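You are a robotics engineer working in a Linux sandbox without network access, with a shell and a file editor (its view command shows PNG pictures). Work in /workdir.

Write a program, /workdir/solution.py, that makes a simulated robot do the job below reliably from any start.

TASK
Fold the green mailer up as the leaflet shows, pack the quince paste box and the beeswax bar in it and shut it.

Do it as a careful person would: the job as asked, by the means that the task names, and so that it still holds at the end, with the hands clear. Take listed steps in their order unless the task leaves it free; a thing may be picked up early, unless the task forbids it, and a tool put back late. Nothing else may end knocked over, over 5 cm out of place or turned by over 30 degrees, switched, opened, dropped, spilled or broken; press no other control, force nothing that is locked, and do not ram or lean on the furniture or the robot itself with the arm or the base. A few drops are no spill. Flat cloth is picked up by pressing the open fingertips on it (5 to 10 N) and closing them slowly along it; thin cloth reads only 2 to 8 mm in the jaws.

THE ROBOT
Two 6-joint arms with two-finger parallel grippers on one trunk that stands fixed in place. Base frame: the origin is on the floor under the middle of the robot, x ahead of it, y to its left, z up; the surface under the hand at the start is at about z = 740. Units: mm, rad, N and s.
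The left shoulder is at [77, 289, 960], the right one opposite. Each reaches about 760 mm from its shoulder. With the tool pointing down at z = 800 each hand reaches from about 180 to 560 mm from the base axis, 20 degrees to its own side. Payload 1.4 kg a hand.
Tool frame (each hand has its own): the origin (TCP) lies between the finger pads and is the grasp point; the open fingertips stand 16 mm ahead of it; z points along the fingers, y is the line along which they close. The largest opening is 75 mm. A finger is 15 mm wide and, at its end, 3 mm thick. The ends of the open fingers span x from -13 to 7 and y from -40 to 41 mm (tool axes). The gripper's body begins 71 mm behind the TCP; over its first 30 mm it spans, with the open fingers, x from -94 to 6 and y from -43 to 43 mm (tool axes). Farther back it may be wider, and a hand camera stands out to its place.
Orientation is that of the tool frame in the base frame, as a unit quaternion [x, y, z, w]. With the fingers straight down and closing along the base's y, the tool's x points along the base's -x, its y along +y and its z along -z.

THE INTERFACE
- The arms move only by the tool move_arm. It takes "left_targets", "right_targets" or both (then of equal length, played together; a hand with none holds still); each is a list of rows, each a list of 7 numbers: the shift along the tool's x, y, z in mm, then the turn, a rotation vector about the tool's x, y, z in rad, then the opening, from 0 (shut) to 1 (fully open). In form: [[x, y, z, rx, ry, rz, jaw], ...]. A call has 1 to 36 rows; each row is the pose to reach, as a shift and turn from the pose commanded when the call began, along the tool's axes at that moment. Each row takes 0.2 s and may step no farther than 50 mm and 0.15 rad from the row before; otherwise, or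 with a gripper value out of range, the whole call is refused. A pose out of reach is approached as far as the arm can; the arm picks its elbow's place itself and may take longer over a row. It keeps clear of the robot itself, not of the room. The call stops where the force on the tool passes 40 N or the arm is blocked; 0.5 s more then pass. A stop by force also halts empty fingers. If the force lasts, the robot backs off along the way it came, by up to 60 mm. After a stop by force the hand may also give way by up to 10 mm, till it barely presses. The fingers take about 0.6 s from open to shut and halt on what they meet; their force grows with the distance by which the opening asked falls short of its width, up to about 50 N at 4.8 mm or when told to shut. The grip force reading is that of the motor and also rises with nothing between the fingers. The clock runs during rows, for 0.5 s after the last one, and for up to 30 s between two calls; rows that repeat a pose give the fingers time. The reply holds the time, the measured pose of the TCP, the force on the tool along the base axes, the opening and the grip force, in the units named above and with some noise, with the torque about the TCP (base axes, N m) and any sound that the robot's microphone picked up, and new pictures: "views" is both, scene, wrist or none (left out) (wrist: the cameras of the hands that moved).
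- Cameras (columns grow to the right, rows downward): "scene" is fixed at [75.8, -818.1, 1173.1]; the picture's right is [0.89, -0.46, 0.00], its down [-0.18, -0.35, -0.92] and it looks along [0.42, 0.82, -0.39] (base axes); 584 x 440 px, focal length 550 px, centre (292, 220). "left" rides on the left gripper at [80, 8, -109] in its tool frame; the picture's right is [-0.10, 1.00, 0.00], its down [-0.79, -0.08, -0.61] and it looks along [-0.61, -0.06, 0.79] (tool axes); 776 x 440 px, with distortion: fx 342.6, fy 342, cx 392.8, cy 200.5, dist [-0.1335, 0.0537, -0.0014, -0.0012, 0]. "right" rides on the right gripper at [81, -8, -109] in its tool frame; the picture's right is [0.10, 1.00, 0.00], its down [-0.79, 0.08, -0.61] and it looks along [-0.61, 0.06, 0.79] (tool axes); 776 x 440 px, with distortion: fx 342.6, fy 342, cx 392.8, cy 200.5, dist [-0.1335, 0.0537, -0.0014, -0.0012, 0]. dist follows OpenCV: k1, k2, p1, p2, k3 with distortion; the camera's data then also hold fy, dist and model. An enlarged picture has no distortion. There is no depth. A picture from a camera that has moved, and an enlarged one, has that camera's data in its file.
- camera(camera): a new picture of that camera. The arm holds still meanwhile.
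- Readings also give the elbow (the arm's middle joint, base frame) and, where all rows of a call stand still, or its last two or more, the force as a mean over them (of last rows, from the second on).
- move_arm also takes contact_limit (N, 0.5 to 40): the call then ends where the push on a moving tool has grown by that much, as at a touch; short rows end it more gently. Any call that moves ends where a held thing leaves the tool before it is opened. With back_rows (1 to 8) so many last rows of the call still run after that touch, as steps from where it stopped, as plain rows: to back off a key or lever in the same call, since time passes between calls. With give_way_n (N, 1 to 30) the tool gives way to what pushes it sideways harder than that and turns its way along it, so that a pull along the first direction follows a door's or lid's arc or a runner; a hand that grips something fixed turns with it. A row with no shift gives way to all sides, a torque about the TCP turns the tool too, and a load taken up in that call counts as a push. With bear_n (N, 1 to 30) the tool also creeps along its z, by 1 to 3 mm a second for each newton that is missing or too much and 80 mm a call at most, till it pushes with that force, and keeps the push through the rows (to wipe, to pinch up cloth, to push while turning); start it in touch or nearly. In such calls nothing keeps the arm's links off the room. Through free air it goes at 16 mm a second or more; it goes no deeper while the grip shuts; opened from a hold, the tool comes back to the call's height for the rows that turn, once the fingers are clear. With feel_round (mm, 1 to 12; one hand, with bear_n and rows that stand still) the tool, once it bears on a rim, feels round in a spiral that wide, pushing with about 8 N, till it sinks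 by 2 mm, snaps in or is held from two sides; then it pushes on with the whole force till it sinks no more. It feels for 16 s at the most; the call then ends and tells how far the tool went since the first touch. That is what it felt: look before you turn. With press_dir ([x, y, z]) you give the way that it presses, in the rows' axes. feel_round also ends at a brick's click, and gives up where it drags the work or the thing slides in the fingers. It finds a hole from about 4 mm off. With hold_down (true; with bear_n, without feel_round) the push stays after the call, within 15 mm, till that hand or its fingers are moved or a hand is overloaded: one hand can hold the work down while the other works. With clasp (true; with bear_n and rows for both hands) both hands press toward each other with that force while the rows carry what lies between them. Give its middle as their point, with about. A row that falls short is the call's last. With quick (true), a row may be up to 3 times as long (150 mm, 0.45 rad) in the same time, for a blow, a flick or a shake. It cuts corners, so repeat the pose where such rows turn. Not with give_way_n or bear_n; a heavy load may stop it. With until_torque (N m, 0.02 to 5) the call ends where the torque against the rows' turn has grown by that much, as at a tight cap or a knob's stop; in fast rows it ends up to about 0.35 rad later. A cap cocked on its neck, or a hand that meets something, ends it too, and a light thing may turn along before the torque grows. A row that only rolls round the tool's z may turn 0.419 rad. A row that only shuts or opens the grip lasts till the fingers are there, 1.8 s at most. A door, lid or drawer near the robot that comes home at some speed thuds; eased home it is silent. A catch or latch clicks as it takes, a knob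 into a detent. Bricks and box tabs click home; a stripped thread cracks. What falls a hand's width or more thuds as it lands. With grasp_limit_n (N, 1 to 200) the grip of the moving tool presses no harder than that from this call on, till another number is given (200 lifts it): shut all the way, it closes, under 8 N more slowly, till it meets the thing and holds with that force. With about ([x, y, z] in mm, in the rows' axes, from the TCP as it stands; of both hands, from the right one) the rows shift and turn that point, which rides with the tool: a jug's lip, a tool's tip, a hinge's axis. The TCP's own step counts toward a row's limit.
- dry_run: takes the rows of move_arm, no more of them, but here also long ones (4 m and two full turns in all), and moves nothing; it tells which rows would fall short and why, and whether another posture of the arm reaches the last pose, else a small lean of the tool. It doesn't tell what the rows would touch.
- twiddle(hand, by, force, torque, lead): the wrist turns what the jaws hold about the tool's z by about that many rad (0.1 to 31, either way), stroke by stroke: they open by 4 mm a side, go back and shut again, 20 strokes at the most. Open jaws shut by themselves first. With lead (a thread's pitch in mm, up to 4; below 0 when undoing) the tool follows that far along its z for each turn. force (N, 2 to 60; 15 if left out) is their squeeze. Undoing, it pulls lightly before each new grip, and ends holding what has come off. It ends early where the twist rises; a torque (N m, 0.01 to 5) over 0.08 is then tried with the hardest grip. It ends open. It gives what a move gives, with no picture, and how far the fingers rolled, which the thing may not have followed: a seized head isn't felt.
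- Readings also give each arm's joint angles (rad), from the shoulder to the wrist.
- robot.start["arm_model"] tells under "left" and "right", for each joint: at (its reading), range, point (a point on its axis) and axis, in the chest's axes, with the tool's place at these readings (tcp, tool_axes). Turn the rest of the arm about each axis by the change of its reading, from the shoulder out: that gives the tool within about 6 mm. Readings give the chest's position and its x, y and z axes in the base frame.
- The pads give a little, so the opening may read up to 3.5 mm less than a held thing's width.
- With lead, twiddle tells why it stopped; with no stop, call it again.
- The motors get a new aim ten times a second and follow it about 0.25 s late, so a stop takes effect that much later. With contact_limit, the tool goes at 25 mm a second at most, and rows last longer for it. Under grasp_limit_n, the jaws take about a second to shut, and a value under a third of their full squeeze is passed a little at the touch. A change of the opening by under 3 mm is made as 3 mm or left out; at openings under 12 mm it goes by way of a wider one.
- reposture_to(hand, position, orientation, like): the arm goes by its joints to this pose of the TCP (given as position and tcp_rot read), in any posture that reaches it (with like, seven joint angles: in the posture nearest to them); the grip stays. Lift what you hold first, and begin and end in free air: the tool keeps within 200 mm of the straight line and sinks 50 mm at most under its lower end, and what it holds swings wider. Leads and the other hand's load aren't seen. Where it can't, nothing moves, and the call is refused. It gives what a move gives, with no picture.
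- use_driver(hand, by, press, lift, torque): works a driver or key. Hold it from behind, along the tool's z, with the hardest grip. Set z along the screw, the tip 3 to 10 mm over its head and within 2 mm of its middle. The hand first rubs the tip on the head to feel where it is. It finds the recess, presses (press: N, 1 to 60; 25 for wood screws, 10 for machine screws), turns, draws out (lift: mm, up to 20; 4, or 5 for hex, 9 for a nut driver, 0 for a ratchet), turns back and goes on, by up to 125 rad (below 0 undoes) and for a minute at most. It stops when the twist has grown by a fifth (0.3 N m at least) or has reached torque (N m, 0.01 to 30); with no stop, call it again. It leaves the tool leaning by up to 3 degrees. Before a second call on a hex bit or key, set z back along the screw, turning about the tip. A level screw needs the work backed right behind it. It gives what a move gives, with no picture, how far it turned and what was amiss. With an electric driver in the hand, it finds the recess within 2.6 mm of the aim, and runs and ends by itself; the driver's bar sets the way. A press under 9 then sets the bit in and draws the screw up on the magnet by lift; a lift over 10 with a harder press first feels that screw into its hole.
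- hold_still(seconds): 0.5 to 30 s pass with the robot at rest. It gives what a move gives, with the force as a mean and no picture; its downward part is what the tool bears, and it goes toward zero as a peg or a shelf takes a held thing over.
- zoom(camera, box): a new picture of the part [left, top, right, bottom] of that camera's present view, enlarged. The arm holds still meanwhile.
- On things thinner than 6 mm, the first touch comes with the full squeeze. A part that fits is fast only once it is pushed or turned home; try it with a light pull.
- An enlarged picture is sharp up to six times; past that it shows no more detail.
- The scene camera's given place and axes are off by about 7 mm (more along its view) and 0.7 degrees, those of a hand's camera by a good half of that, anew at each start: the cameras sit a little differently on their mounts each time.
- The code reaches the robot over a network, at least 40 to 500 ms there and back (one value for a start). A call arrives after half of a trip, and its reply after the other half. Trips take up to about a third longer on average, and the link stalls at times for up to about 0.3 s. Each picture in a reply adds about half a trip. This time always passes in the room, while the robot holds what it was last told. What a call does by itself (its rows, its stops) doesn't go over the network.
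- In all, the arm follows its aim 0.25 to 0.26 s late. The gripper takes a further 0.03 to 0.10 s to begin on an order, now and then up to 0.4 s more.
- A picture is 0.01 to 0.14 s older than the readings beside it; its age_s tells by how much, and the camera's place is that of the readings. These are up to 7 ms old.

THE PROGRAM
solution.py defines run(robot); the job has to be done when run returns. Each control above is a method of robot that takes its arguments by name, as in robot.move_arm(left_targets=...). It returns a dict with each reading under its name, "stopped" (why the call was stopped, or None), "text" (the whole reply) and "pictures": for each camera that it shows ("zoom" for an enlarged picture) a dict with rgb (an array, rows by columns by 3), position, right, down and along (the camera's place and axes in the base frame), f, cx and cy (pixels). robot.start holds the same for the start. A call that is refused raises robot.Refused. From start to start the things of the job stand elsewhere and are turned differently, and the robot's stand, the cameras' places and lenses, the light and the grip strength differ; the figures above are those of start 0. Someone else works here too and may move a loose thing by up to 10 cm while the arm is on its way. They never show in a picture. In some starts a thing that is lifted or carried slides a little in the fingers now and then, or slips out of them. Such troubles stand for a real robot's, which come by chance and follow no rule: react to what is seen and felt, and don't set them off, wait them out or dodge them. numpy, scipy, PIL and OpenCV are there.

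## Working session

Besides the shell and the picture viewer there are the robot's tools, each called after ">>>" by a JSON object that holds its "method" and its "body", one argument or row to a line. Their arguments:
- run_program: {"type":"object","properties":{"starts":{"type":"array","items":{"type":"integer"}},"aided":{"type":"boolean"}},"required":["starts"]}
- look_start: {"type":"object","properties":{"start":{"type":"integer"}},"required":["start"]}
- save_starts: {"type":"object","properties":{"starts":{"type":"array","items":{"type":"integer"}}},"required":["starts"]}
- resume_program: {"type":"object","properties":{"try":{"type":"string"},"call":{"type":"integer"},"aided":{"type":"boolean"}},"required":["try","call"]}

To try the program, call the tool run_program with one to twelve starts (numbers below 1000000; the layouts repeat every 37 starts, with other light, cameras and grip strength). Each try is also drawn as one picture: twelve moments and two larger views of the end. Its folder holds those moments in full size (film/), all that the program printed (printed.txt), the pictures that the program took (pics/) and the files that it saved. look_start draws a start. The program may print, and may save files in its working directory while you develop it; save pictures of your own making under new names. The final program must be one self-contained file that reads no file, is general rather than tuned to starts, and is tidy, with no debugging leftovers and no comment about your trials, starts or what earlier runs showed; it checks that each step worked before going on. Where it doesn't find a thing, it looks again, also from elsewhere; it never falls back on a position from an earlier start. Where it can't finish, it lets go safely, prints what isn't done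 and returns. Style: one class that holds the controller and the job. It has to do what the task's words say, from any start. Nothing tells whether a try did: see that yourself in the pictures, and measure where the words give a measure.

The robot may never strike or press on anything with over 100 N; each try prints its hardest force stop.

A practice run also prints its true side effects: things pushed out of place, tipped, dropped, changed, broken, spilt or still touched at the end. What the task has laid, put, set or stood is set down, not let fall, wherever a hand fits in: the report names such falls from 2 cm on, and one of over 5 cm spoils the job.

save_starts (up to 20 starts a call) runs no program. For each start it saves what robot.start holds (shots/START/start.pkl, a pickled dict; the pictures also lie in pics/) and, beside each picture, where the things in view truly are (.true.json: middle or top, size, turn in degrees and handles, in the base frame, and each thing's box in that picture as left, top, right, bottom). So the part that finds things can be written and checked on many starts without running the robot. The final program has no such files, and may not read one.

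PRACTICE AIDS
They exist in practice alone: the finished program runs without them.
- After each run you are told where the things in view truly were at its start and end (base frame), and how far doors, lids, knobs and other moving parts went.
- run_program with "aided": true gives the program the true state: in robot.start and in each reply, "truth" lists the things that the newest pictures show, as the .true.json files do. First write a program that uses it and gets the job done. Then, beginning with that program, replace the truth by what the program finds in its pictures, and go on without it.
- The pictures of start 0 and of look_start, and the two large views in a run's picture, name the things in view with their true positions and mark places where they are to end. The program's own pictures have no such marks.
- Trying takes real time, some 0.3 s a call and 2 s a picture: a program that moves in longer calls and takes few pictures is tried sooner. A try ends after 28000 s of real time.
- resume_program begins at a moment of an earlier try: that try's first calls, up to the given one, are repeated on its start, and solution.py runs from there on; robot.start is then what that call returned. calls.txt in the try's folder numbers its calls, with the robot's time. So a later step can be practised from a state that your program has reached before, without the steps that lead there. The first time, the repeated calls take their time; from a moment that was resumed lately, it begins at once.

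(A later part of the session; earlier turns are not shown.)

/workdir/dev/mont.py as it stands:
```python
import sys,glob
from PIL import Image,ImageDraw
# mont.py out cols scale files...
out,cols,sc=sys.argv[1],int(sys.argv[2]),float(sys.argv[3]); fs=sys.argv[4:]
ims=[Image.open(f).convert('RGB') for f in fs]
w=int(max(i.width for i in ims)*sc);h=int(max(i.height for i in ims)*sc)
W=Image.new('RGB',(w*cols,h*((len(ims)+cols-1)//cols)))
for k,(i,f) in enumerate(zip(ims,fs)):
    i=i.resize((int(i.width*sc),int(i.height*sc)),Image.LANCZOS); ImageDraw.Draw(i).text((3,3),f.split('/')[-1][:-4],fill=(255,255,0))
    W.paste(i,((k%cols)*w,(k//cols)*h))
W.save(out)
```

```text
truly, parts that move: green mailer right inner wall turns from 90 (shut) to 0 (open) degrees: 0 at the start, -0.1 to 111.4 on the way, 86.1 at the end; green mailer left inner wall turns from 90 (shut) to 0 (open) degrees: 0 at the start, 0 to 111.5 on the way, 86.9 at the end; green mailer right wall top turns from 90 (shut) to 0 (open) degrees: 0 at the start, -1.5 to 98.5 on the way, 93.3 at the end; green mailer left wall top turns from 90 (shut) to 0 (open) degrees: 0 at the start, -0.7 to 99.4 on the way, 92.5 at the end; green mailer right outer wall turns from 90 (shut) to 0 (open) degrees: -0 at the start, -0.3 to 91 on the way, 89.6 at the end; green mailer right front ear turns from 90 (shut) to 0 (open) degrees: -0 at the start, -28.4 to 156.1 on the way, 89.5 at the end; green mailer left front ear turns from 90 (shut) to 0 (open) degrees: -0 at the start, -28.4 to 156.6 on the way, 89.5 at the end; green mailer left outer wall turns from 90 (shut) to 0 (open) degrees: -0 at the start, -0 to 90.5 on the way, 89.6 at the end
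The mailer is folded, packed and shut.

start 61: the program ran to its end; ended at 1039 s after 624 calls; force stops 3, the hardest at 40 N; side effects: none; picture: runs/092_start61/film.png
truly, at the start (base frame, mm): green mailer middle [425.0, 12.0, 741.0], turned -107.0 degrees; quince paste box middle [585.0, 342.0, 749.0], turned -87.0 degrees; green mailer inside top [428.0, 11.0, 743.0], turned -107.0 degrees; beeswax bar middle [441.0, -487.0, 749.0], turned 53.0 degrees; green mailer left inner wall middle [484.0, 205.0, 741.0], turned to 0.0 degrees (shut 90.0, open 0.0); green mailer right inner wall middle [365.0, -181.0, 741.0], turned to 0.0 degrees (shut 90.0, open 0.0); green mailer left front ear middle [374.0, 154.0, 741.0], turned to -0.0 degrees (shut 90.0, open 0.0); green mailer left wall top middle [474.0, 171.0, 741.0], turned to 0.0 degrees (shut 90.0, open 0.0); green mailer right wall top middle [375.0, -148.0, 741.0], turned to 0.0 degrees (shut 90.0, open 0.0); green mailer left outer wall middle [463.0, 137.0, 741.0], turned to -0.0 degrees (shut 90.0, open 0.0)
truly, at the end (base frame, mm): green mailer middle [428.0, -4.0, 741.0], turned -89.0 degrees; green mailer right wall top middle [429.0, -99.0, 806.0], turned to 93.5 degrees (shut 90.0, open 0.0); green mailer left wall top middle [427.0, 91.0, 806.0], turned to 93.8 degrees (shut 90.0, open 0.0); green mailer right outer wall middle [429.0, -102.0, 774.0], turned to 89.6 degrees (shut 90.0, open 0.0); green mailer left outer wall middle [426.0, 95.0, 774.0], turned to 89.6 degrees (shut 90.0, open 0.0); green mailer right inner wall middle [429.0, -95.0, 774.0], turned to 85.9 degrees (shut 90.0, open 0.0); green mailer left inner wall middle [427.0, 87.0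, 774.0], turned to 85.6 degrees (shut 90.0, open 0.0); green mailer right lid wing middle [430.0, -88.0, 780.0], turned to 96.5 degrees (shut 90.0, open 0.0); green mailer left lid wing middle [428.0, 81.0, 780.0], turned to 93.8 degrees (shut 90.0, open 0.0); green mailer front wall middle [368.0, -5.0, 774.0], turned to 89.4 degrees (shut 90.0, open 0.0); green mailer tuck flap middle [371.0, -5.0, 773.0], turned to 88.1 degrees (shut 90.0, open 0.0); green mailer lid middle [428.0, -4.0, 804.0], turned to 91.5 degrees (shut 90.0, open 0.0); green mailer back wall middle [486.0, -3.0, 774.0], turned to 90.8 degrees (shut 90.0, open 0.0)
truly, parts that move: green mailer left inner wall turns from 90 (shut) to 0 (open) degrees: 0 at the start, 0 to 111.9 on the way, 85.6 at the end; green mailer right inner wall turns from 90 (shut) to 0 (open) degrees: 0 at the start, -0.1 to 105 on the way, 85.9 at the end; green mailer left front ear turns from 90 (shut) to 0 (open) degrees: -0 at the start, -30.3 to 157.5 on the way, 89.5 at the end; green mailer left wall top turns from 90 (shut) to 0 (open) degrees: 0 at the start, 0 to 99.2 on the way, 93.8 at the end; green mailer right wall top turns from 90 (shut) to 0 (open) degrees: 0 at the start, -0.1 to 99.3 on the way, 93.5 at the end; green mailer left outer wall turns from 90 (shut) to 0 (open) degrees: -0 at the start, -0 to 90.5 on the way, 89.6 at the end; green mailer right front ear turns from 90 (shut) to 0 (open) degrees: -0 at the start, -30.3 to 155.3 on the way, 89.5 at the end; green mailer right outer wall turns from 90 (shut) to 0 (open) degrees: -0 at the start, -0 to 90.5 on the way, 89.6 at the end
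The mailer is folded, packed and shut.

start 62: the program ran to its end; ended at 1643 s after 873 calls; force stops 1, the hardest at 40 N; side effects: none; picture: runs/092_start62/film.png
truly, at the start (base frame, mm): green mailer middle [374.0, -72.0, 741.0], turned -52.0 degrees; quince paste box middle [362.0, 211.0, 749.0], turned 146.0 degrees; green mailer inside top [377.0, -70.0, 743.0], turned -52.0 degrees; beeswax bar middle [275.0, -393.0, 749.0], turned 151.0 degrees; green mailer left outer wall middle [293.0, 31.0, 741.0], turned to -0.0 degrees (shut 90.0, open 0.0); green mailer left wall top middle [271.0, 59.0, 741.0], turned to 0.0 degrees (shut 90.0, open 0.0); green mailer left inner wall middle [249.0, 86.0, 741.0], turned to 0.0 degrees (shut 90.0, open 0.0); green mailer left front ear middle [228.0, -33.0, 741.0], turned to -0.0 degrees (shut 90.0, open 0.0); green mailer left back ear middle [370.0, 79.0, 741.0], turned to 0.0 degrees (shut 90.0, open 0.0); green mailer right front ear middle [379.0, -223.0, 741.0], turned to -0.0 degrees (shut 90.0, open 0.0); green mailer front wall middle [303.0, -129.0, 741.0], turned to 0.0 degrees (shut 90.0, open 0.0); green mailer back wall middle [446.0, -15.0, 741.0], turned to -0.0 degrees (shut 90.0, open 0.0); green mailer left lid wing middle [448.0, 128.0, 741.0], turned to 0.0 degrees (shut 90.0, open 0.0); green mailer right outer wall middle [456.0, -175.0, 741.0], turned to -0.0 degrees (shut 90.0, open 0.0); green mailer right wall top middle [478.0, -203.0, 741.0], turned to 0.0 degrees (shut 90.0, open 0.0); green mailer right inner wall middle [500.0, -231.0, 741.0], turned to 0.0 degrees (shut 90.0, open 0.0)
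truly, at the end (base frame, mm): green mailer middle [422.0, 8.0, 741.0], turned -90.0 degrees; green mailer left wall top middle [421.0, 103.0, 806.0], turned to 91.9 degrees (shut 90.0, open 0.0); green mailer right wall top middle [422.0, -87.0, 806.0], turned to 93.6 degrees (shut 90.0, open 0.0); green mailer left outer wall middle [421.0, 106.0, 774.0], turned to 89.6 degrees (shut 90.0, open 0.0); green mailer left inner wall middle [422.0, 99.0, 774.0], turned to 87.4 degrees (shut 90.0, open 0.0); green mailer right outer wall middle [422.0, -91.0, 774.0], turned to 89.6 degrees (shut 90.0, open 0.0); green mailer left lid wing middle [423.0, 92.0, 780.0], turned to 96.5 degrees (shut 90.0, open 0.0); green mailer right inner wall middle [422.0, -83.0, 774.0], turned to 85.8 degrees (shut 90.0, open 0.0); green mailer right lid wing middle [423.0, -76.0, 780.0], turned to 97.2 degrees (shut 90.0, open 0.0); green mailer front wall middle [363.0, 8.0, 774.0], turned to 89.4 degrees (shut 90.0, open 0.0); green mailer tuck flap middle [366.0, 8.0, 773.0], turned to 88.1 degrees (shut 90.0, open 0.0); green mailer lid middle [423.0, 8.0, 804.0], turned to 91.5 degrees (shut 90.0, open 0.0); green mailer back wall middle [480.0, 8.0, 774.0], turned to 90.8 degrees (shut 90.0, open 0.0); leaflet middle [740.0, -232.0, 873.0], turned -100.0 degrees
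truly, parts that move: green mailer left outer wall turns from 90 (shut) to 0 (open) degrees: -0 at the start, -0 to 91.1 on the way, 89.6 at the end; green mailer left wall top turns from 90 (shut) to 0 (open) degrees: 0 at the start, -4.8 to 99.3 on the way, 91.9 at the end; green mailer left inner wall turns from 90 (shut) to 0 (open) degrees: 0 at the start, -0.1 to 111.5 on the way, 87.4 at the end; green mailer left front ear turns from 90 (shut) to 0 (open) degrees: -0 at the start, -34.4 to 154.9 on the way, 89.5 at the end; green mailer left back ear turns from 90 (shut) to 0 (open) degrees: 0 at the start, -45.3 to 153.6 on the way, 89.5 at the end; green mailer right front ear turns from 90 (shut) to 0 (open) degrees: -0 at the start, -34.4 to 158.4 on the way, 89.5 at the end; green mailer front wall turns from 90 (shut) to 0 (open) degrees: 0 at the start, 0 to 149.8 on the way, 89.4 at the end; green mailer back wall turns from 90 (shut) to 0 (open) degrees: -0 at the start, -0 to 152.3 on the way, 90.8 at the end
The mailer is folded, packed and shut.

start 63: the program ran to its end; ended at 871 s after 611 calls; force stops 0; side effects: none; picture: runs/092_start63/film.png
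truly, at the start (base frame, mm): green mailer middle [395.0, -143.0, 741.0], turned -118.0 degrees; quince paste box middle [387.0, 218.0, 749.0], turned -7.0 degrees; green mailer inside top [398.0, -145.0, 743.0], turned -118.0 degrees; beeswax bar middle [403.0, -444.0, 749.0], turned -153.0 degrees; green mailer left front ear middle [373.0, 7.0, 741.0], turned to -0.0 degrees (shut 90.0, open 0.0); green mailer front wall middle [314.0, -99.0, 741.0], turned to 0.0 degrees (shut 90.0, open 0.0); green mailer right outer wall middle [332.0, -258.0, 741.0], turned to -0.0 degrees (shut 90.0, open 0.0); green mailer right wall top middle [315.0, -289.0, 741.0], turned to 0.0 degrees (shut 90.0, open 0.0); green mailer right front ear middle [258.0, -206.0, 741.0], turned to -0.0 degrees (shut 90.0, open 0.0); green mailer right inner wall middle [298.0, -320.0, 741.0], turned to 0.0 degrees (shut 90.0, open 0.0); green mailer left outer wall middle [457.0, -27.0, 741.0], turned to -0.0 degrees (shut 90.0, open 0.0); green mailer right back ear middle [416.0, -292.0, 741.0], turned to 0.0 degrees (shut 90.0, open 0.0); green mailer left wall top middle [474.0, 4.0, 741.0], turned to 0.0 degrees (shut 90.0, open 0.0); green mailer left inner wall middle [491.0, 35.0, 741.0], turned to 0.0 degrees (shut 90.0, open 0.0); green mailer back wall middle [475.0, -186.0, 741.0], turned to -0.0 degrees (shut 90.0, open 0.0); green mailer right lid wing middle [502.0, -327.0, 741.0], turned to 0.0 degrees (shut 90.0, open 0.0)
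truly, at the end (base frame, mm): green mailer middle [435.0, 2.0, 741.0], turned -93.0 degrees; green mailer left wall top middle [440.0, 97.0, 806.0], turned to 92.8 degrees (shut 90.0, open 0.0); green mailer left outer wall middle [440.0, 101.0, 774.0], turned to 89.6 degrees (shut 90.0, open 0.0); green mailer left inner wall middle [440.0, 93.0, 774.0], turned to 86.6 degrees (shut 90.0, open 0.0); green mailer right wall top middle [430.0, -93.0, 806.0], turned to 93.7 degrees (shut 90.0, open 0.0); green mailer left lid wing middle [441.0, 87.0, 780.0], turned to 94.4 degrees (shut 90.0, open 0.0); green mailer right outer wall middle [430.0, -96.0, 774.0], turned to 89.6 degrees (shut 90.0, open 0.0); green mailer right inner wall middle [430.0, -89.0, 774.0], turned to 85.7 degrees (shut 90.0, open 0.0); green mailer right lid wing middle [432.0, -83.0, 780.0], turned to 95.0 degrees (shut 90.0, open 0.0); green mailer front wall middle [376.0, 5.0, 774.0], turned to 89.4 degrees (shut 90.0, open 0.0); green mailer tuck flap middle [379.0, 5.0, 773.0], turned to 88.1 degrees (shut 90.0, open 0.0); green mailer lid middle [436.0, 2.0, 804.0], turned to 91.5 degrees (shut 90.0, open 0.0); green mailer back wall middle [493.0, -1.0, 774.0], turned to 90.8 degrees (shut 90.0, open 0.0)
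truly, parts that move: green mailer left front ear turns from 90 (shut) to 0 (open) degrees: -0 at the start, -40.7 to 154.5 on the way, 89.5 at the end; green mailer front wall turns from 90 (shut) to 0 (open) degrees: 0 at the start, 0 to 151.4 on the way, 89.4 at the end; green mailer right outer wall turns from 90 (shut) to 0 (open) degrees: -0 at the start, -0 to 90.5 on the way, 89.6 at the end; green mailer right wall top turns from 90 (shut) to 0 (open) degrees: 0 at the start, -0.2 to 99.4 on the way, 93.7 at the end; green mailer right front ear turns from 90 (shut) to 0 (open) degrees: -0 at the start, -40.7 to 154.8 on the way, 89.5 at the end; green mailer right inner wall turns from 90 (shut) to 0 (open) degrees: 0 at the start, -0.1 to 110.7 on the way, 85.7 at the end; green mailer left outer wall turns from 90 (shut) to 0 (open) degrees: -0 at the start, -0 to 90.5 on the way, 89.6 at the end; green mailer right back ear turns from 90 (shut) to 0 (open) degrees: 0 at the start, -24.4 to 155.5 on the way, 89.5 at the end
The mailer is folded, packed and shut.

start 64: the program ran to its end; ended at 1072 s after 622 calls; force stops 1, the hardest at 40 N; side effects: none; picture: runs/092_start64/film.png
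truly, at the start (base frame, mm): green mailer middle [394.0, 27.0, 741.0], turned -96.0 degrees; quince paste box middle [481.0, 329.0, 749.0], turned 121.0 degrees; green mailer inside top [398.0, 26.0, 743.0], turned -96.0 degrees; beeswax bar middle [504.0, -317.0, 749.0], turned 33.0 degrees; green mailer right front ear middle [292.0, -85.0, 741.0], turned to -0.0 degrees (shut 90.0, open 0.0); green mailer left front ear middle [316.0, 157.0, 741.0], turned to -0.0 degrees (shut 90.0, open 0.0); green mailer right outer wall middle [381.0, -103.0, 741.0], turned to -0.0 degrees (shut 90.0, open 0.0); green mailer right wall top middle [377.0, -139.0, 741.0], turned to 0.0 degrees (shut 90.0, open 0.0); green mailer right inner wall middle [373.0, -174.0, 741.0], turned to 0.0 degrees (shut 90.0, open 0.0); green mailer front wall middle [303.0, 36.0, 741.0], turned to 0.0 degrees (shut 90.0, open 0.0); green mailer left outer wall middle [407.0, 157.0, 741.0], turned to -0.0 degrees (shut 90.0, open 0.0); green mailer left wall top middle [411.0, 193.0, 741.0], turned to 0.0 degrees (shut 90.0, open 0.0); green mailer right back ear middle [471.0, -103.0, 741.0], turned to 0.0 degrees (shut 90.0, open 0.0); green mailer left inner wall middle [414.0, 228.0, 741.0], turned to 0.0 degrees (shut 90.0, open 0.0); green mailer left back ear middle [496.0, 138.0, 741.0], turned to 0.0 degrees (shut 90.0, open 0.0); green mailer back wall middle [485.0, 18.0, 741.0], turned to -0.0 degrees (shut 90.0, open 0.0)
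truly, at the end (base frame, mm): green mailer middle [415.0, 2.0, 741.0], turned -87.0 degrees; green mailer right wall top middle [420.0, -93.0, 806.0], turned to 93.8 degrees (shut 90.0, open 0.0); green mailer right outer wall middle [420.0, -96.0, 774.0], turned to 89.6 degrees (shut 90.0, open 0.0); green mailer left wall top middle [411.0, 97.0, 806.0], turned to 92.5 degrees (shut 90.0, open 0.0); green mailer right inner wall middle [420.0, -89.0, 774.0], turned to 85.6 degrees (shut 90.0, open 0.0); green mailer right lid wing middle [421.0, -83.0, 780.0], turned to 94.0 degrees (shut 90.0, open 0.0); green mailer left outer wall middle [411.0, 101.0, 774.0], turned to 89.6 degrees (shut 90.0, open 0.0); green mailer left inner wall middle [411.0, 93.0, 774.0], turned to 86.8 degrees (shut 90.0, open 0.0); green mailer left lid wing middle [413.0, 87.0, 780.0], turned to 95.2 degrees (shut 90.0, open 0.0); green mailer lid middle [416.0, 2.0, 804.0], turned to 91.5 degrees (shut 90.0, open 0.0); green mailer front wall middle [356.0, -1.0, 774.0], turned to 89.4 degrees (shut 90.0, open 0.0); green mailer tuck flap middle [359.0, 0.0, 773.0], turned to 88.1 degrees (shut 90.0, open 0.0); green mailer back wall middle [474.0, 5.0, 774.0], turned to 90.8 degrees (shut 90.0, open 0.0)
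truly, parts that move: green mailer right front ear turns from 90 (shut) to 0 (open) degrees: -0 at the start, -28.3 to 156.7 on the way, 89.5 at the end; green mailer left front ear turns from 90 (shut) to 0 (open) degrees: -0 at the start, -28.3 to 155.4 on the way, 89.5 at the end; green mailer right outer wall turns from 90 (shut) to 0 (open) degrees: -0 at the start, -0 to 90.5 on the way, 89.6 at the end; green mailer right wall top turns from 90 (shut) to 0 (open) degrees: 0 at the start, -1.3 to 99.4 on the way, 93.8 at the end; green mailer right inner wall turns from 90 (shut) to 0 (open) degrees: 0 at the start, -0.1 to 104.2 on the way, 85.6 at the end; green mailer front wall turns from 90 (shut) to 0 (open) degrees: 0 at the start, 0 to 148.5 on the way, 89.4 at the end; green mailer left outer wall turns from 90 (shut) to 0 (open) degrees: -0 at the start, -0 to 90.5 on the way, 89.6 at the end; green mailer left wall top turns from 90 (shut) to 0 (open) degrees: 0 at the start, -0.6 to 99.3 on the way, 92.5 at the end
The mailer is folded, packed and shut.

start 65: the program ran to its end; ended at 989 s after 636 calls; force stops 1, the hardest at 40 N; side effects: none; picture: runs/092_start65/film.png
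truly, at the start (base frame, mm): green mailer middle [397.0, -87.0, 741.0], turned -97.0 degrees; quince paste box middle [375.0, 256.0, 749.0], turned 142.0 degrees; green mailer inside top [401.0, -87.0, 743.0], turned -97.0 degrees; beeswax bar middle [241.0, -319.0, 749.0], turned -173.0 degrees; green mailer right inner wall middle [374.0, -288.0, 741.0], turned to 0.0 degrees (shut 90.0, open 0.0); green mailer right wall top middle [378.0, -253.0, 741.0], turned to 0.0 degrees (shut 90.0, open 0.0); green mailer left front ear middle [322.0, 44.0, 741.0], turned to -0.0 degrees (shut 90.0, open 0.0); green mailer right outer wall middle [382.0, -217.0, 741.0], turned to -0.0 degrees (shut 90.0, open 0.0); green mailer right front ear middle [294.0, -197.0, 741.0], turned to -0.0 degrees (shut 90.0, open 0.0); green mailer front wall middle [307.0, -77.0, 741.0], turned to 0.0 degrees (shut 90.0, open 0.0); green mailer right back ear middle [473.0, -218.0, 741.0], turned to 0.0 degrees (shut 90.0, open 0.0); green mailer left outer wall middle [412.0, 43.0, 741.0], turned to -0.0 degrees (shut 90.0, open 0.0); green mailer left wall top middle [416.0, 79.0, 741.0], turned to 0.0 degrees (shut 90.0, open 0.0); green mailer left inner wall middle [420.0, 114.0, 741.0], turned to 0.0 degrees (shut 90.0, open 0.0); green mailer right lid wing middle [565.0, -218.0, 741.0], turned to 0.0 degrees (shut 90.0, open 0.0); green mailer back wall middle [488.0, -98.0, 741.0], turned to -0.0 degrees (shut 90.0, open 0.0)
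truly, at the end (base frame, mm): green mailer middle [427.0, 11.0, 741.0], turned -89.0 degrees; green mailer left wall top middle [425.0, 106.0, 806.0], turned to 92.1 degrees (shut 90.0, open 0.0); green mailer right wall top middle [428.0, -84.0, 806.0], turned to 93.2 degrees (shut 90.0, open 0.0); green mailer left outer wall middle [425.0, 110.0, 774.0], turned to 89.6 degrees (shut 90.0, open 0.0); green mailer left inner wall middle [425.0, 103.0, 774.0], turned to 87.3 degrees (shut 90.0, open 0.0); green mailer right outer wall middle [428.0, -87.0, 774.0], turned to 89.6 degrees (shut 90.0, open 0.0); green mailer left lid wing middle [426.0, 96.0, 780.0], turned to 95.4 degrees (shut 90.0, open 0.0); green mailer right inner wall middle [428.0, -80.0, 774.0], turned to 86.2 degrees (shut 90.0, open 0.0); green mailer right lid wing middle [429.0, -73.0, 780.0], turned to 95.9 degrees (shut 90.0, open 0.0); green mailer front wall middle [367.0, 10.0, 774.0], turned to 89.5 degrees (shut 90.0, open 0.0); green mailer tuck flap middle [370.0, 10.0, 773.0], turned to 88.1 degrees (shut 90.0, open 0.0); green mailer lid middle [427.0, 11.0, 804.0], turned to 91.5 degrees (shut 90.0, open 0.0); green mailer back wall middle [485.0, 12.0, 774.0], turned to 90.8 degrees (shut 90.0, open 0.0)
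truly, parts that move: green mailer right inner wall turns from 90 (shut) to 0 (open) degrees: 0 at the start, -0.1 to 111.6 on the way, 86.2 at the end; green mailer right wall top turns from 90 (shut) to 0 (open) degrees: 0 at the start, -0.1 to 99.2 on the way, 93.2 at the end; green mailer left front ear turns from 90 (shut) to 0 (open) degrees: -0 at the start, -39.1 to 165.8 on the way, 89.5 at the end; green mailer right outer wall turns from 90 (shut) to 0 (open) degrees: -0 at the start, -0 to 90.5 on the way, 89.6 at the end; green mailer right front ear turns from 90 (shut) to 0 (open) degrees: -0 at the start, -39.1 to 153.7 on the way, 89.5 at the end; green mailer front wall turns from 90 (shut) to 0 (open) degrees: 0 at the start, 0 to 150.9 on the way, 89.5 at the end; green mailer right back ear turns from 90 (shut) to 0 (open) degrees: 0 at the start, -27.9 to 158.7 on the way, 89.5 at the end; green mailer left outer wall turns from 90 (shut) to 0 (open) degrees: -0 at the start, -0 to 90.4 on the way, 89.6 at the end
The mailer is folded, packed and shut.

start 66: the program ran to its end; ended at 908 s after 602 calls; force stops 0; side effects: none; picture: runs/092_start66/film.png
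truly, at the start (base frame, mm): green mailer middle [422.0, 54.0, 741.0], turned -102.0 degrees; quince paste box middle [570.0, 286.0, 749.0], turned 78.0 degrees; green mailer inside top [426.0, 53.0, 743.0], turned -102.0 degrees; beeswax bar middle [517.0, -262.0, 749.0], turned -137.0 degrees; green mailer right inner wall middle [380.0, -144.0, 741.0], turned to 0.0 degrees (shut 90.0, open 0.0); green mailer left inner wall middle [464.0, 252.0, 741.0], turned to 0.0 degrees (shut 90.0, open 0.0); green mailer right wall top middle [387.0, -109.0, 741.0], turned to 0.0 degrees (shut 90.0, open 0.0); green mailer left front ear middle [359.0, 191.0, 741.0], turned to -0.0 degrees (shut 90.0, open 0.0); green mailer left wall top middle [456.0, 217.0, 741.0], turned to 0.0 degrees (shut 90.0, open 0.0); green mailer right outer wall middle [395.0, -74.0, 741.0], turned to -0.0 degrees (shut 90.0, open 0.0); green mailer left outer wall middle [449.0, 182.0, 741.0], turned to -0.0 degrees (shut 90.0, open 0.0); green mailer right front ear middle [309.0, -46.0, 741.0], turned to -0.0 degrees (shut 90.0, open 0.0)
truly, at the end (base frame, mm): green mailer middle [428.0, 9.0, 741.0], turned -89.0 degrees; green mailer left wall top middle [426.0, 105.0, 806.0], turned to 93.4 degrees (shut 90.0, open 0.0); green mailer right wall top middle [429.0, -86.0, 806.0], turned to 93.9 degrees (shut 90.0, open 0.0); green mailer left outer wall middle [426.0, 108.0, 774.0], turned to 89.6 degrees (shut 90.0, open 0.0); green mailer right outer wall middle [429.0, -89.0, 774.0], turned to 89.6 degrees (shut 90.0, open 0.0); green mailer left inner wall middle [426.0, 101.0, 774.0], turned to 86.0 degrees (shut 90.0, open 0.0); green mailer left lid wing middle [427.0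, 95.0, 780.0], turned to 94.4 degrees (shut 90.0, open 0.0); green mailer right inner wall middle [429.0, -82.0, 774.0], turned to 85.4 degrees (shut 90.0, open 0.0); green mailer right lid wing middle [430.0, -75.0, 780.0], turned to 95.3 degrees (shut 90.0, open 0.0); green mailer front wall middle [368.0, 9.0, 774.0], turned to 89.4 degrees (shut 90.0, open 0.0); green mailer lid middle [428.0, 9.0, 804.0], turned to 91.5 degrees (shut 90.0, open 0.0); green mailer tuck flap middle [371.0, 9.0, 773.0], turned to 88.1 degrees (shut 90.0, open 0.0); green mailer back wall middle [486.0, 10.0, 774.0], turned to 90.8 degrees (shut 90.0, open 0.0)
truly, parts that move: green mailer right inner wall turns from 90 (shut) to 0 (open) degrees: 0 at the start, -0.1 to 111.5 on the way, 85.4 at the end; green mailer left inner wall turns from 90 (shut) to 0 (open) degrees: 0 at the start, -0.1 to 112 on the way, 86 at the end; green mailer right wall top turns from 90 (shut) to 0 (open) degrees: 0 at the start, -0.4 to 99.4 on the way, 93.9 at the end; green mailer left front ear turns from 90 (shut) to 0 (open) degrees: -0 at the start, -34.7 to 157.2 on the way, 89.5 at the end; green mailer left wall top turns from 90 (shut) to 0 (open) degrees: 0 at the start, -0.3 to 97.3 on the way, 93.4 at the end; green mailer right outer wall turns from 90 (shut) to 0 (open) degrees: -0 at the start, -0 to 90.4 on the way, 89.6 at the end; green mailer left outer wall turns from 90 (shut) to 0 (open) degrees: -0 at the start, -0 to 91 on the way, 89.6 at the end; green mailer right front ear turns from 90 (shut) to 0 (open) degrees: -0 at the start, -34.7 to 158.9 on the way, 89.5 at the end
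The mailer is folded, packed and shut.
```

```bash
cd /workdir; cat dev/replay.py | head -60; cat /tmp/r.py; ls runs/092_start69/pics | wc -l; grep -c . runs/092_start69/calls.txt; grep -v "move_arm$" runs/092_start69/calls.txt | tail -60 | tr '\n' ';'
```

```text
"""Rebuild views of a plain run from its pics folder."""
import sys,json,glob,pickle,os,numpy as np,cv2
sys.path.insert(0,'/workdir')
import job
from job import *
from PIL import Image
np.set_printoptions(precision=1,suppress=True,linewidth=170)
def load(p):
    d=json.load(open(p[:-4]+'.json')); d['rgb']=np.array(Image.open(p).convert('RGB'))
    if 'dist' in d: d['dist']=np.array(d['dist'])
    return sight(d)
class Rep:
    def __init__(s,run,start):
        s.dir=f'/workdir/runs/{run}/pics'; st=pickle.load(open(f'/workdir/shots/{start}/start.pkl','rb'))
        class R: pass
        R.start=st; s.j=Packer(R); s.rel={}
        for h in HANDS:
            v=sight(st['pictures'][h]); p,r=s.j.reading(h); s.rel[h]=((v['position']-p)@r, r.T@v['axes'])
        s.files=sorted(f for f in glob.glob(s.dir+'/*.png') if not os.path.basename(f).startswith('000'))
        f=f'/workdir/runs/{run}/cal.pkl'
        if os.path.exists(f): s.j.flaws,s.j.mount,pl=pickle.load(open(f,'rb')); s.j.put(pl)
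        else:
            sh=[]
            for a,b in zip(s.files[0:8:2],s.files[1:8:2]): sh+=s.snaps([a,b],75)
            print('calib',s.j.fit_arms(sh)); pickle.dump((s.j.flaws,s.j.mount,s.j.place),open(f,'wb'))
    def snaps(s,files,jaws):
        vs=[]
        for f in files:
            if not isinstance(f,str): f=glob.glob(f'{s.dir}/{f:03d}_*.png')[0]
            h='left' if 'left' in os.path.basename(f) else 'right'; v=load(f); r=v['axes']@s.rel[h][1].T
            vs.append(dict(v,hand=h,tool=(v['position']-r@s.rel[h][0],r)))
        jaws=[jaws]*len(vs) if np.isscalar(jaws) else jaws
        for v in vs: v['grippers']=[(w['hand'],w['tool'],j) for w,j in zip(vs,jaws)]
        return vs
    def views(s,files,jaws): return [s.j.true_view(s.j.masked(v)) for v in s.snaps(files,jaws)]
def overlay(views,fits,out='/workdir/pics/m.png'):
    ims=[]
    for v in views:
        im=v['rgb'].copy(); im[np.isnan(v['green'])]//=2
        for (pl,an),c in zip(fits,((255,255,0),(255,0,255),(0,255,255))):
            for x,y in project(v,carried(folded(pl,an),PANEL,BORDER+Z*1.5)):
                if np.isfinite(x): cv2.circle(im,(int(x),int(y)),1,c,-1)
        ims.append(im)
    Image.fromarray(np.hstack(ims)).save(out)
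BOX={'front':90,'back':90,'lid':-4,'tuck':0,**{(k,s):a for s in(1,-1) for k,a in(('front ear',88),('back ear',88),('outer',90),('rim',93),('inner',86))}}
import sys; sys.path.insert(0,'/workdir/dev')
from replay import *
run,start,s=sys.argv[1],int(sys.argv[2]),int(sys.argv[3])
r=Rep(run,start)
an={'front':88,'back':85,'lid':-4,'tuck':0,**{(k,t):88 for k in('front ear','back ear') for t in (1,-1)}}
if s>0: an.update({('outer',-1):90,('rim',-1):93,('inner',-1):86})
pl=np.array([float(x) for x in sys.argv[4].split(',')])
ims=[]
for spec in sys.argv[5:]:
    n,jaw,o,ri,i=map(int,spec.split(','))
    v=r.views([n],jaw)
    free=['front','back','lid',('outer',s),('rim',s),('inner',s)]
    f=fit_mailer(v,pl,{**an,('outer',s):o,('rim',s):ri,('inner',s):i},free,[('outer',s),('inner',s)],14)
    print(n,round(f[0],2),f[1],{k if isinstance(k,str) else k[0]:round(x) for k,x in f[2].items()}); pl=f[1]
    overlay(v,[(f[1],{**an,**f[2]})],f'/tmp/o{n}.png'); ims.append(f'/tmp/o{n}.png')
import os; os.system('python3 dev/mont.py pics/m.png 2 0.9 '+' '.join(ims))
186
520
167 308.3 s camera;169 312.2 s camera;170 312.9 s camera;173 323.4 s camera;174 324.1 s camera;188 348.6 s camera;189 349.3 s camera;191 353.9 s camera;192 354.6 s camera;207 381.5 s hold_still;217 400.3 s hold_still;220 405.3 s camera;235 435.7 s camera;236 436.4 s camera;251 464.2 s hold_still;261 482.8 s hold_still;264 487.8 s camera;279 518.2 s camera;280 518.9 s camera;302 562.9 s camera;309 579.4 s camera;333 624.4 s hold_still;342 640.5 s camera;366 686.7 s camera;367 687.5 s camera;369 692.2 s camera;370 693.0 s camera;387 726.2 s camera;411 771.3 s hold_still;420 787.8 s camera;424 795.4 s camera;425 796.1 s camera;427 801.1 s camera;428 801.8 s camera;431 807.3 s camera;432 808.1 s camera;435 816.8 s camera;436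 817.5 s camera;438 822.4 s camera;444 835.1 s camera;445 835.8 s camera;448 845.1 s camera;449 845.8 s camera;451 850.8 s camera;460 867.1 s camera;461 867.8 s camera;464 876.9 s camera;465 877.6 s camera;476 895.6 s camera;477 896.3 s camera;480 905.3 s camera;481 906.1 s camera;483 910.7 s camera;492 927.2 s camera;493 928.0 s camera;496 937.0 s camera;497 937.8 s camera;499 942.6 s camera;508 959.1 s camera;509 959.8 s camera;
```

View /workdir/runs/092_start69/film.png

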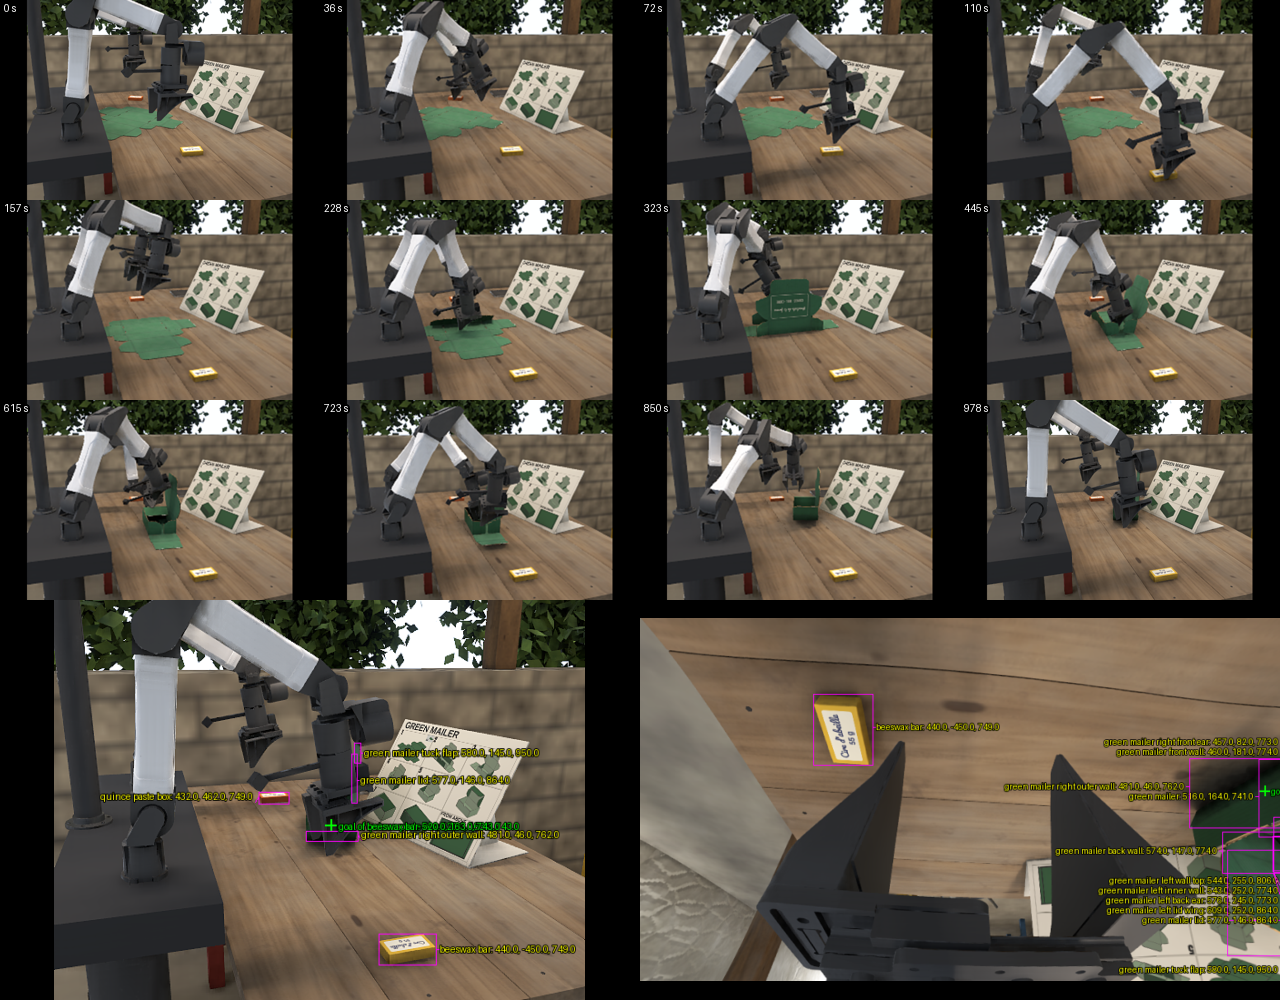

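```bash
cd /workdir; ls runs/092_start69/pics/*.png | xargs -n1 basename | tail -42 | tr '\n' ' '; sed -n 366,440p runs/092_start69/calls.txt | awk '{printf "%s:%s:%s ", $1,$2,$4}'
```

```text
307_left.png 323_left.png 324_right.png 348_left.png 355_left.png 390_left.png 416_left.png 417_right.png 419_right.png 420_left.png 438_right.png 472_right.png 476_left.png 477_right.png 479_right.png 480_left.png 484_left.png 485_right.png 488_right.png 489_left.png 491_right.png 497_left.png 498_right.png 501_right.png 502_left.png 505_right.png 514_left.png 515_right.png 518_right.png 519_left.png 531_left.png 532_right.png 535_right.png 536_left.png 538_right.png 547_left.png 548_right.png 551_right.png 552_left.png 554_right.png 564_left.png 565_right.png 366:686.7:camera 367:687.5:camera 368:691.7:move_arm 369:692.2:camera 370:693.0:camera 371:696.4:move_arm 372:697.5:move_arm 373:699.5:move_arm 374:701.0:move_arm 375:702.6:move_arm 376:704.2:move_arm 377:706.6:move_arm 378:707.8:move_arm 379:709.8:move_arm 380:712.8:move_arm 381:717.8:move_arm 382:719.4:move_arm 383:721.0:move_arm 384:722.5:move_arm 385:724.1:move_arm 386:725.7:move_arm 387:726.2:camera 388:729.6:move_arm 389:730.8:move_arm 390:732.8:move_arm 391:736.2:move_arm 392:738.0:move_arm 393:739.3:move_arm 394:740.9:move_arm 395:742.5:move_arm 396:744.1:move_arm 397:745.4:move_arm 398:746.8:move_arm 399:748.2:move_arm 400:751.6:move_arm 401:753.4:move_arm 402:754.9:move_arm 403:756.5:move_arm 404:758.1:move_arm 405:759.9:move_arm 406:762.2:move_arm 407:763.6:move_arm 408:765.0:move_arm 409:766.1:move_arm 410:767.3:move_arm 411:771.3:hold_still 412:773.6:move_arm 413:775.5:move_arm 414:777.1:move_arm 415:778.7:move_arm 416:780.3:move_arm 417:782.9:move_arm 418:785.4:move_arm 419:787.4:move_arm 420:787.8:camera 421:790.9:move_arm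 422:793.8:move_arm 423:794.9:move_arm 424:795.4:camera 425:796.1:camera 426:800.6:move_arm 427:801.1:camera 428:801.8:camera 429:805.7:move_arm 430:806.9:move_arm 431:807.3:camera 432:808.1:camera 433:812.1:move_arm 434:816.3:move_arm 435:816.8:camera 436:817.5:camera 437:822.0:move_arm 438:822.4:camera 439:824.3:move_arm 440:827.6:move_arm 
```

```bash
cd /workdir; python3 dev/mont.py pics/m.png 2 0.85 runs/092_start69/pics/{419_right,420_left,438_right,472_right,476_left,477_right,479_right,480_left}.png
```

```text
(no output)
```

View /workdir/pics/m.png

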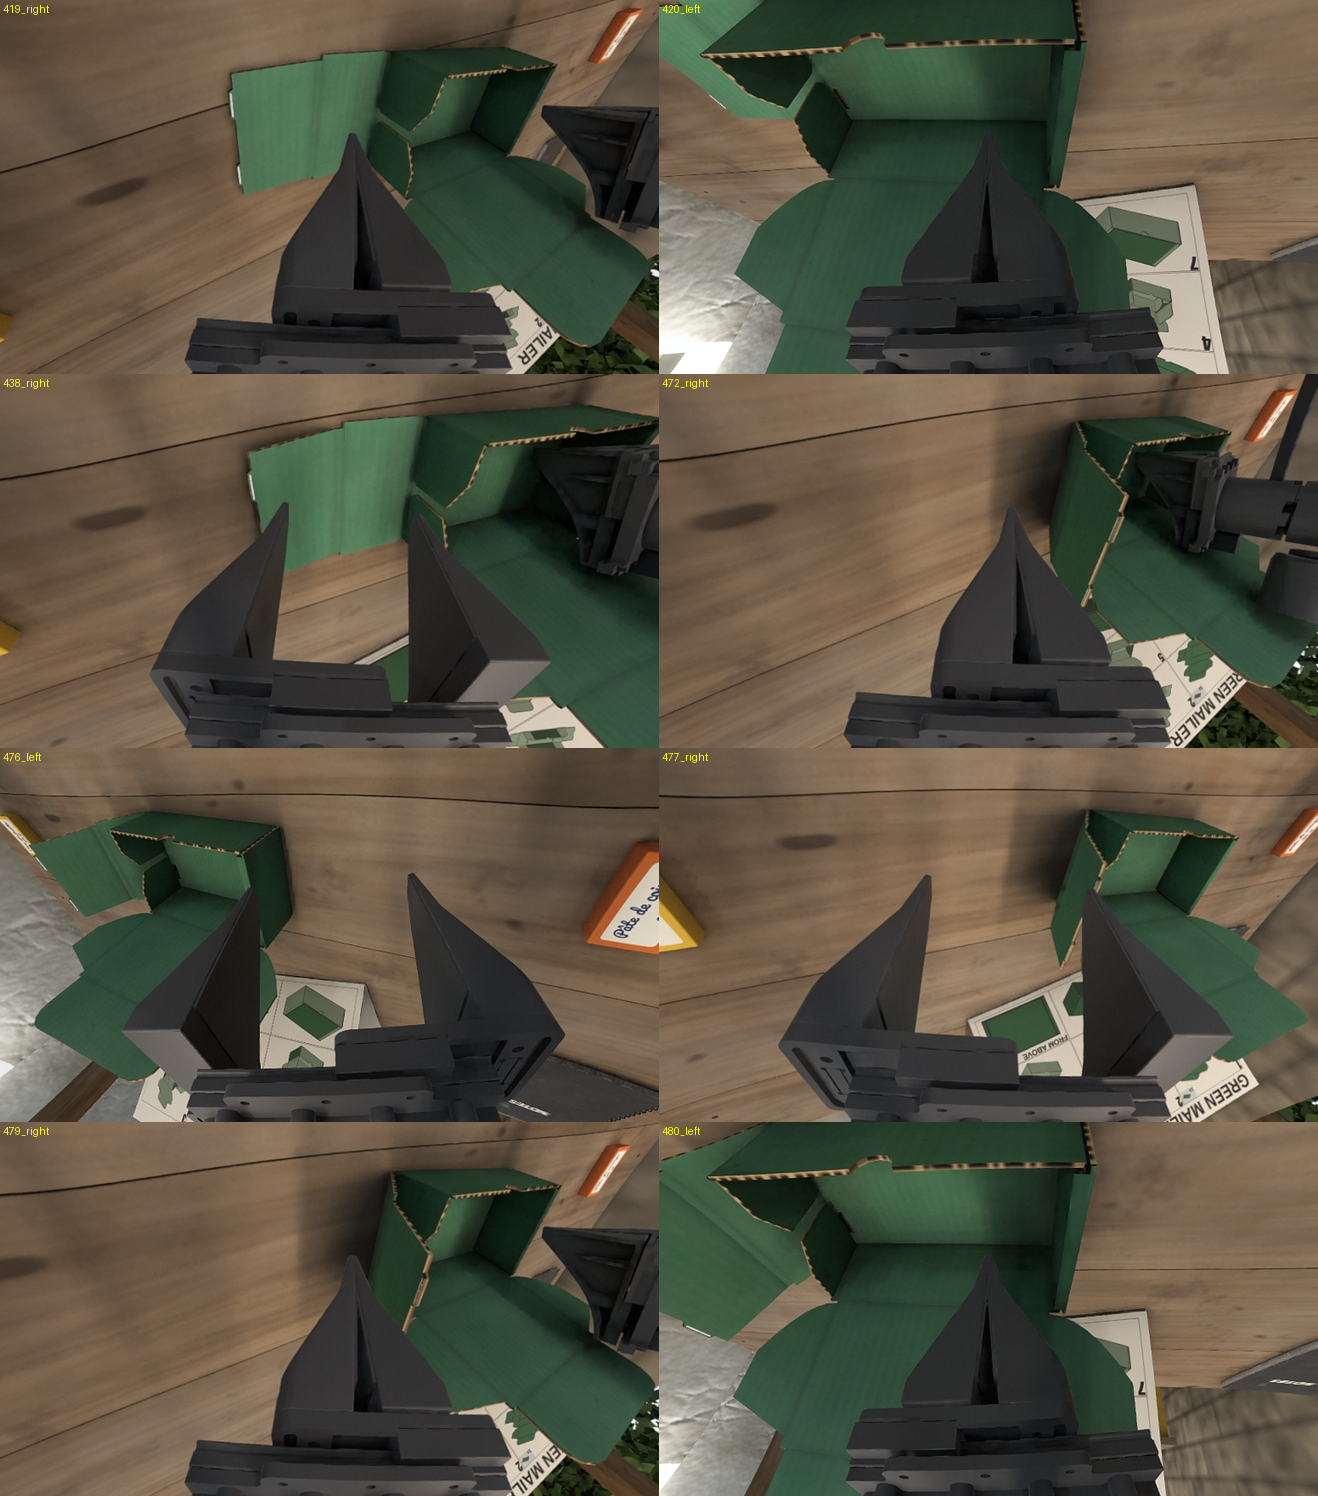

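```bash
cd /workdir; python3 dev/mont.py pics/m.png 3 0.6 runs/092_start69/pics/{484_left,485_right,488_right,489_left,491_right,497_left,498_right,501_right,502_left,505_right,514_left,515_right,518_right,519_left,531_left,532_right,535_right,536_left,538_right,547_left,548_right}.png;  sed -n 433,520p runs/092_start69/calls.txt | awk '{printf "%s:%s:%s ", $1,$2,substr($4,1,1)}'
```

```text
433:812.1:m 434:816.3:m 435:816.8:c 436:817.5:c 437:822.0:m 438:822.4:c 439:824.3:m 440:827.6:m 441:829.2:m 442:833.4:m 443:834.6:m 444:835.1:c 445:835.8:c 446:840.8:m 447:844.6:m 448:845.1:c 449:845.8:c 450:850.3:m 451:850.8:c 452:852.6:m 453:855.7:m 454:856.9:m 455:858.4:m 456:860.0:m 457:861.6:m 458:865.4:m 459:866.6:m 460:867.1:c 461:867.8:c 462:872.6:m 463:876.4:m 464:876.9:c 465:877.6:c 466:880.7:m 467:881.8:m 468:883.0:m 469:884.2:m 470:885.3:m 471:886.7:m 472:888.3:m 473:890.0:m 474:893.9:m 475:895.1:m 476:895.6:c 477:896.3:c 478:901.1:m 479:904.9:m 480:905.3:c 481:906.1:c 482:910.3:m 483:910.7:c 484:912.7:m 485:915.8:m 486:917.0:m 487:918.6:m 488:920.1:m 489:921.7:m 490:925.6:m 491:926.7:m 492:927.2:c 493:928.0:c 494:932.8:m 495:936.6:m 496:937.0:c 497:937.8:c 498:942.1:m 499:942.6:c 500:944.4:m 501:947.5:m 502:948.7:m 503:950.2:m 504:951.8:m 505:953.7:m 506:957.5:m 507:958.6:m 508:959.1:c 509:959.8:c 510:963.1:m 511:964.7:m 512:965.9:m 513:967.0:m 514:968.4:m 515:969.6:m 516:970.8:m 517:972.0:m 518:973.4:m 519:975.4:m 520:978.0:m 
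```

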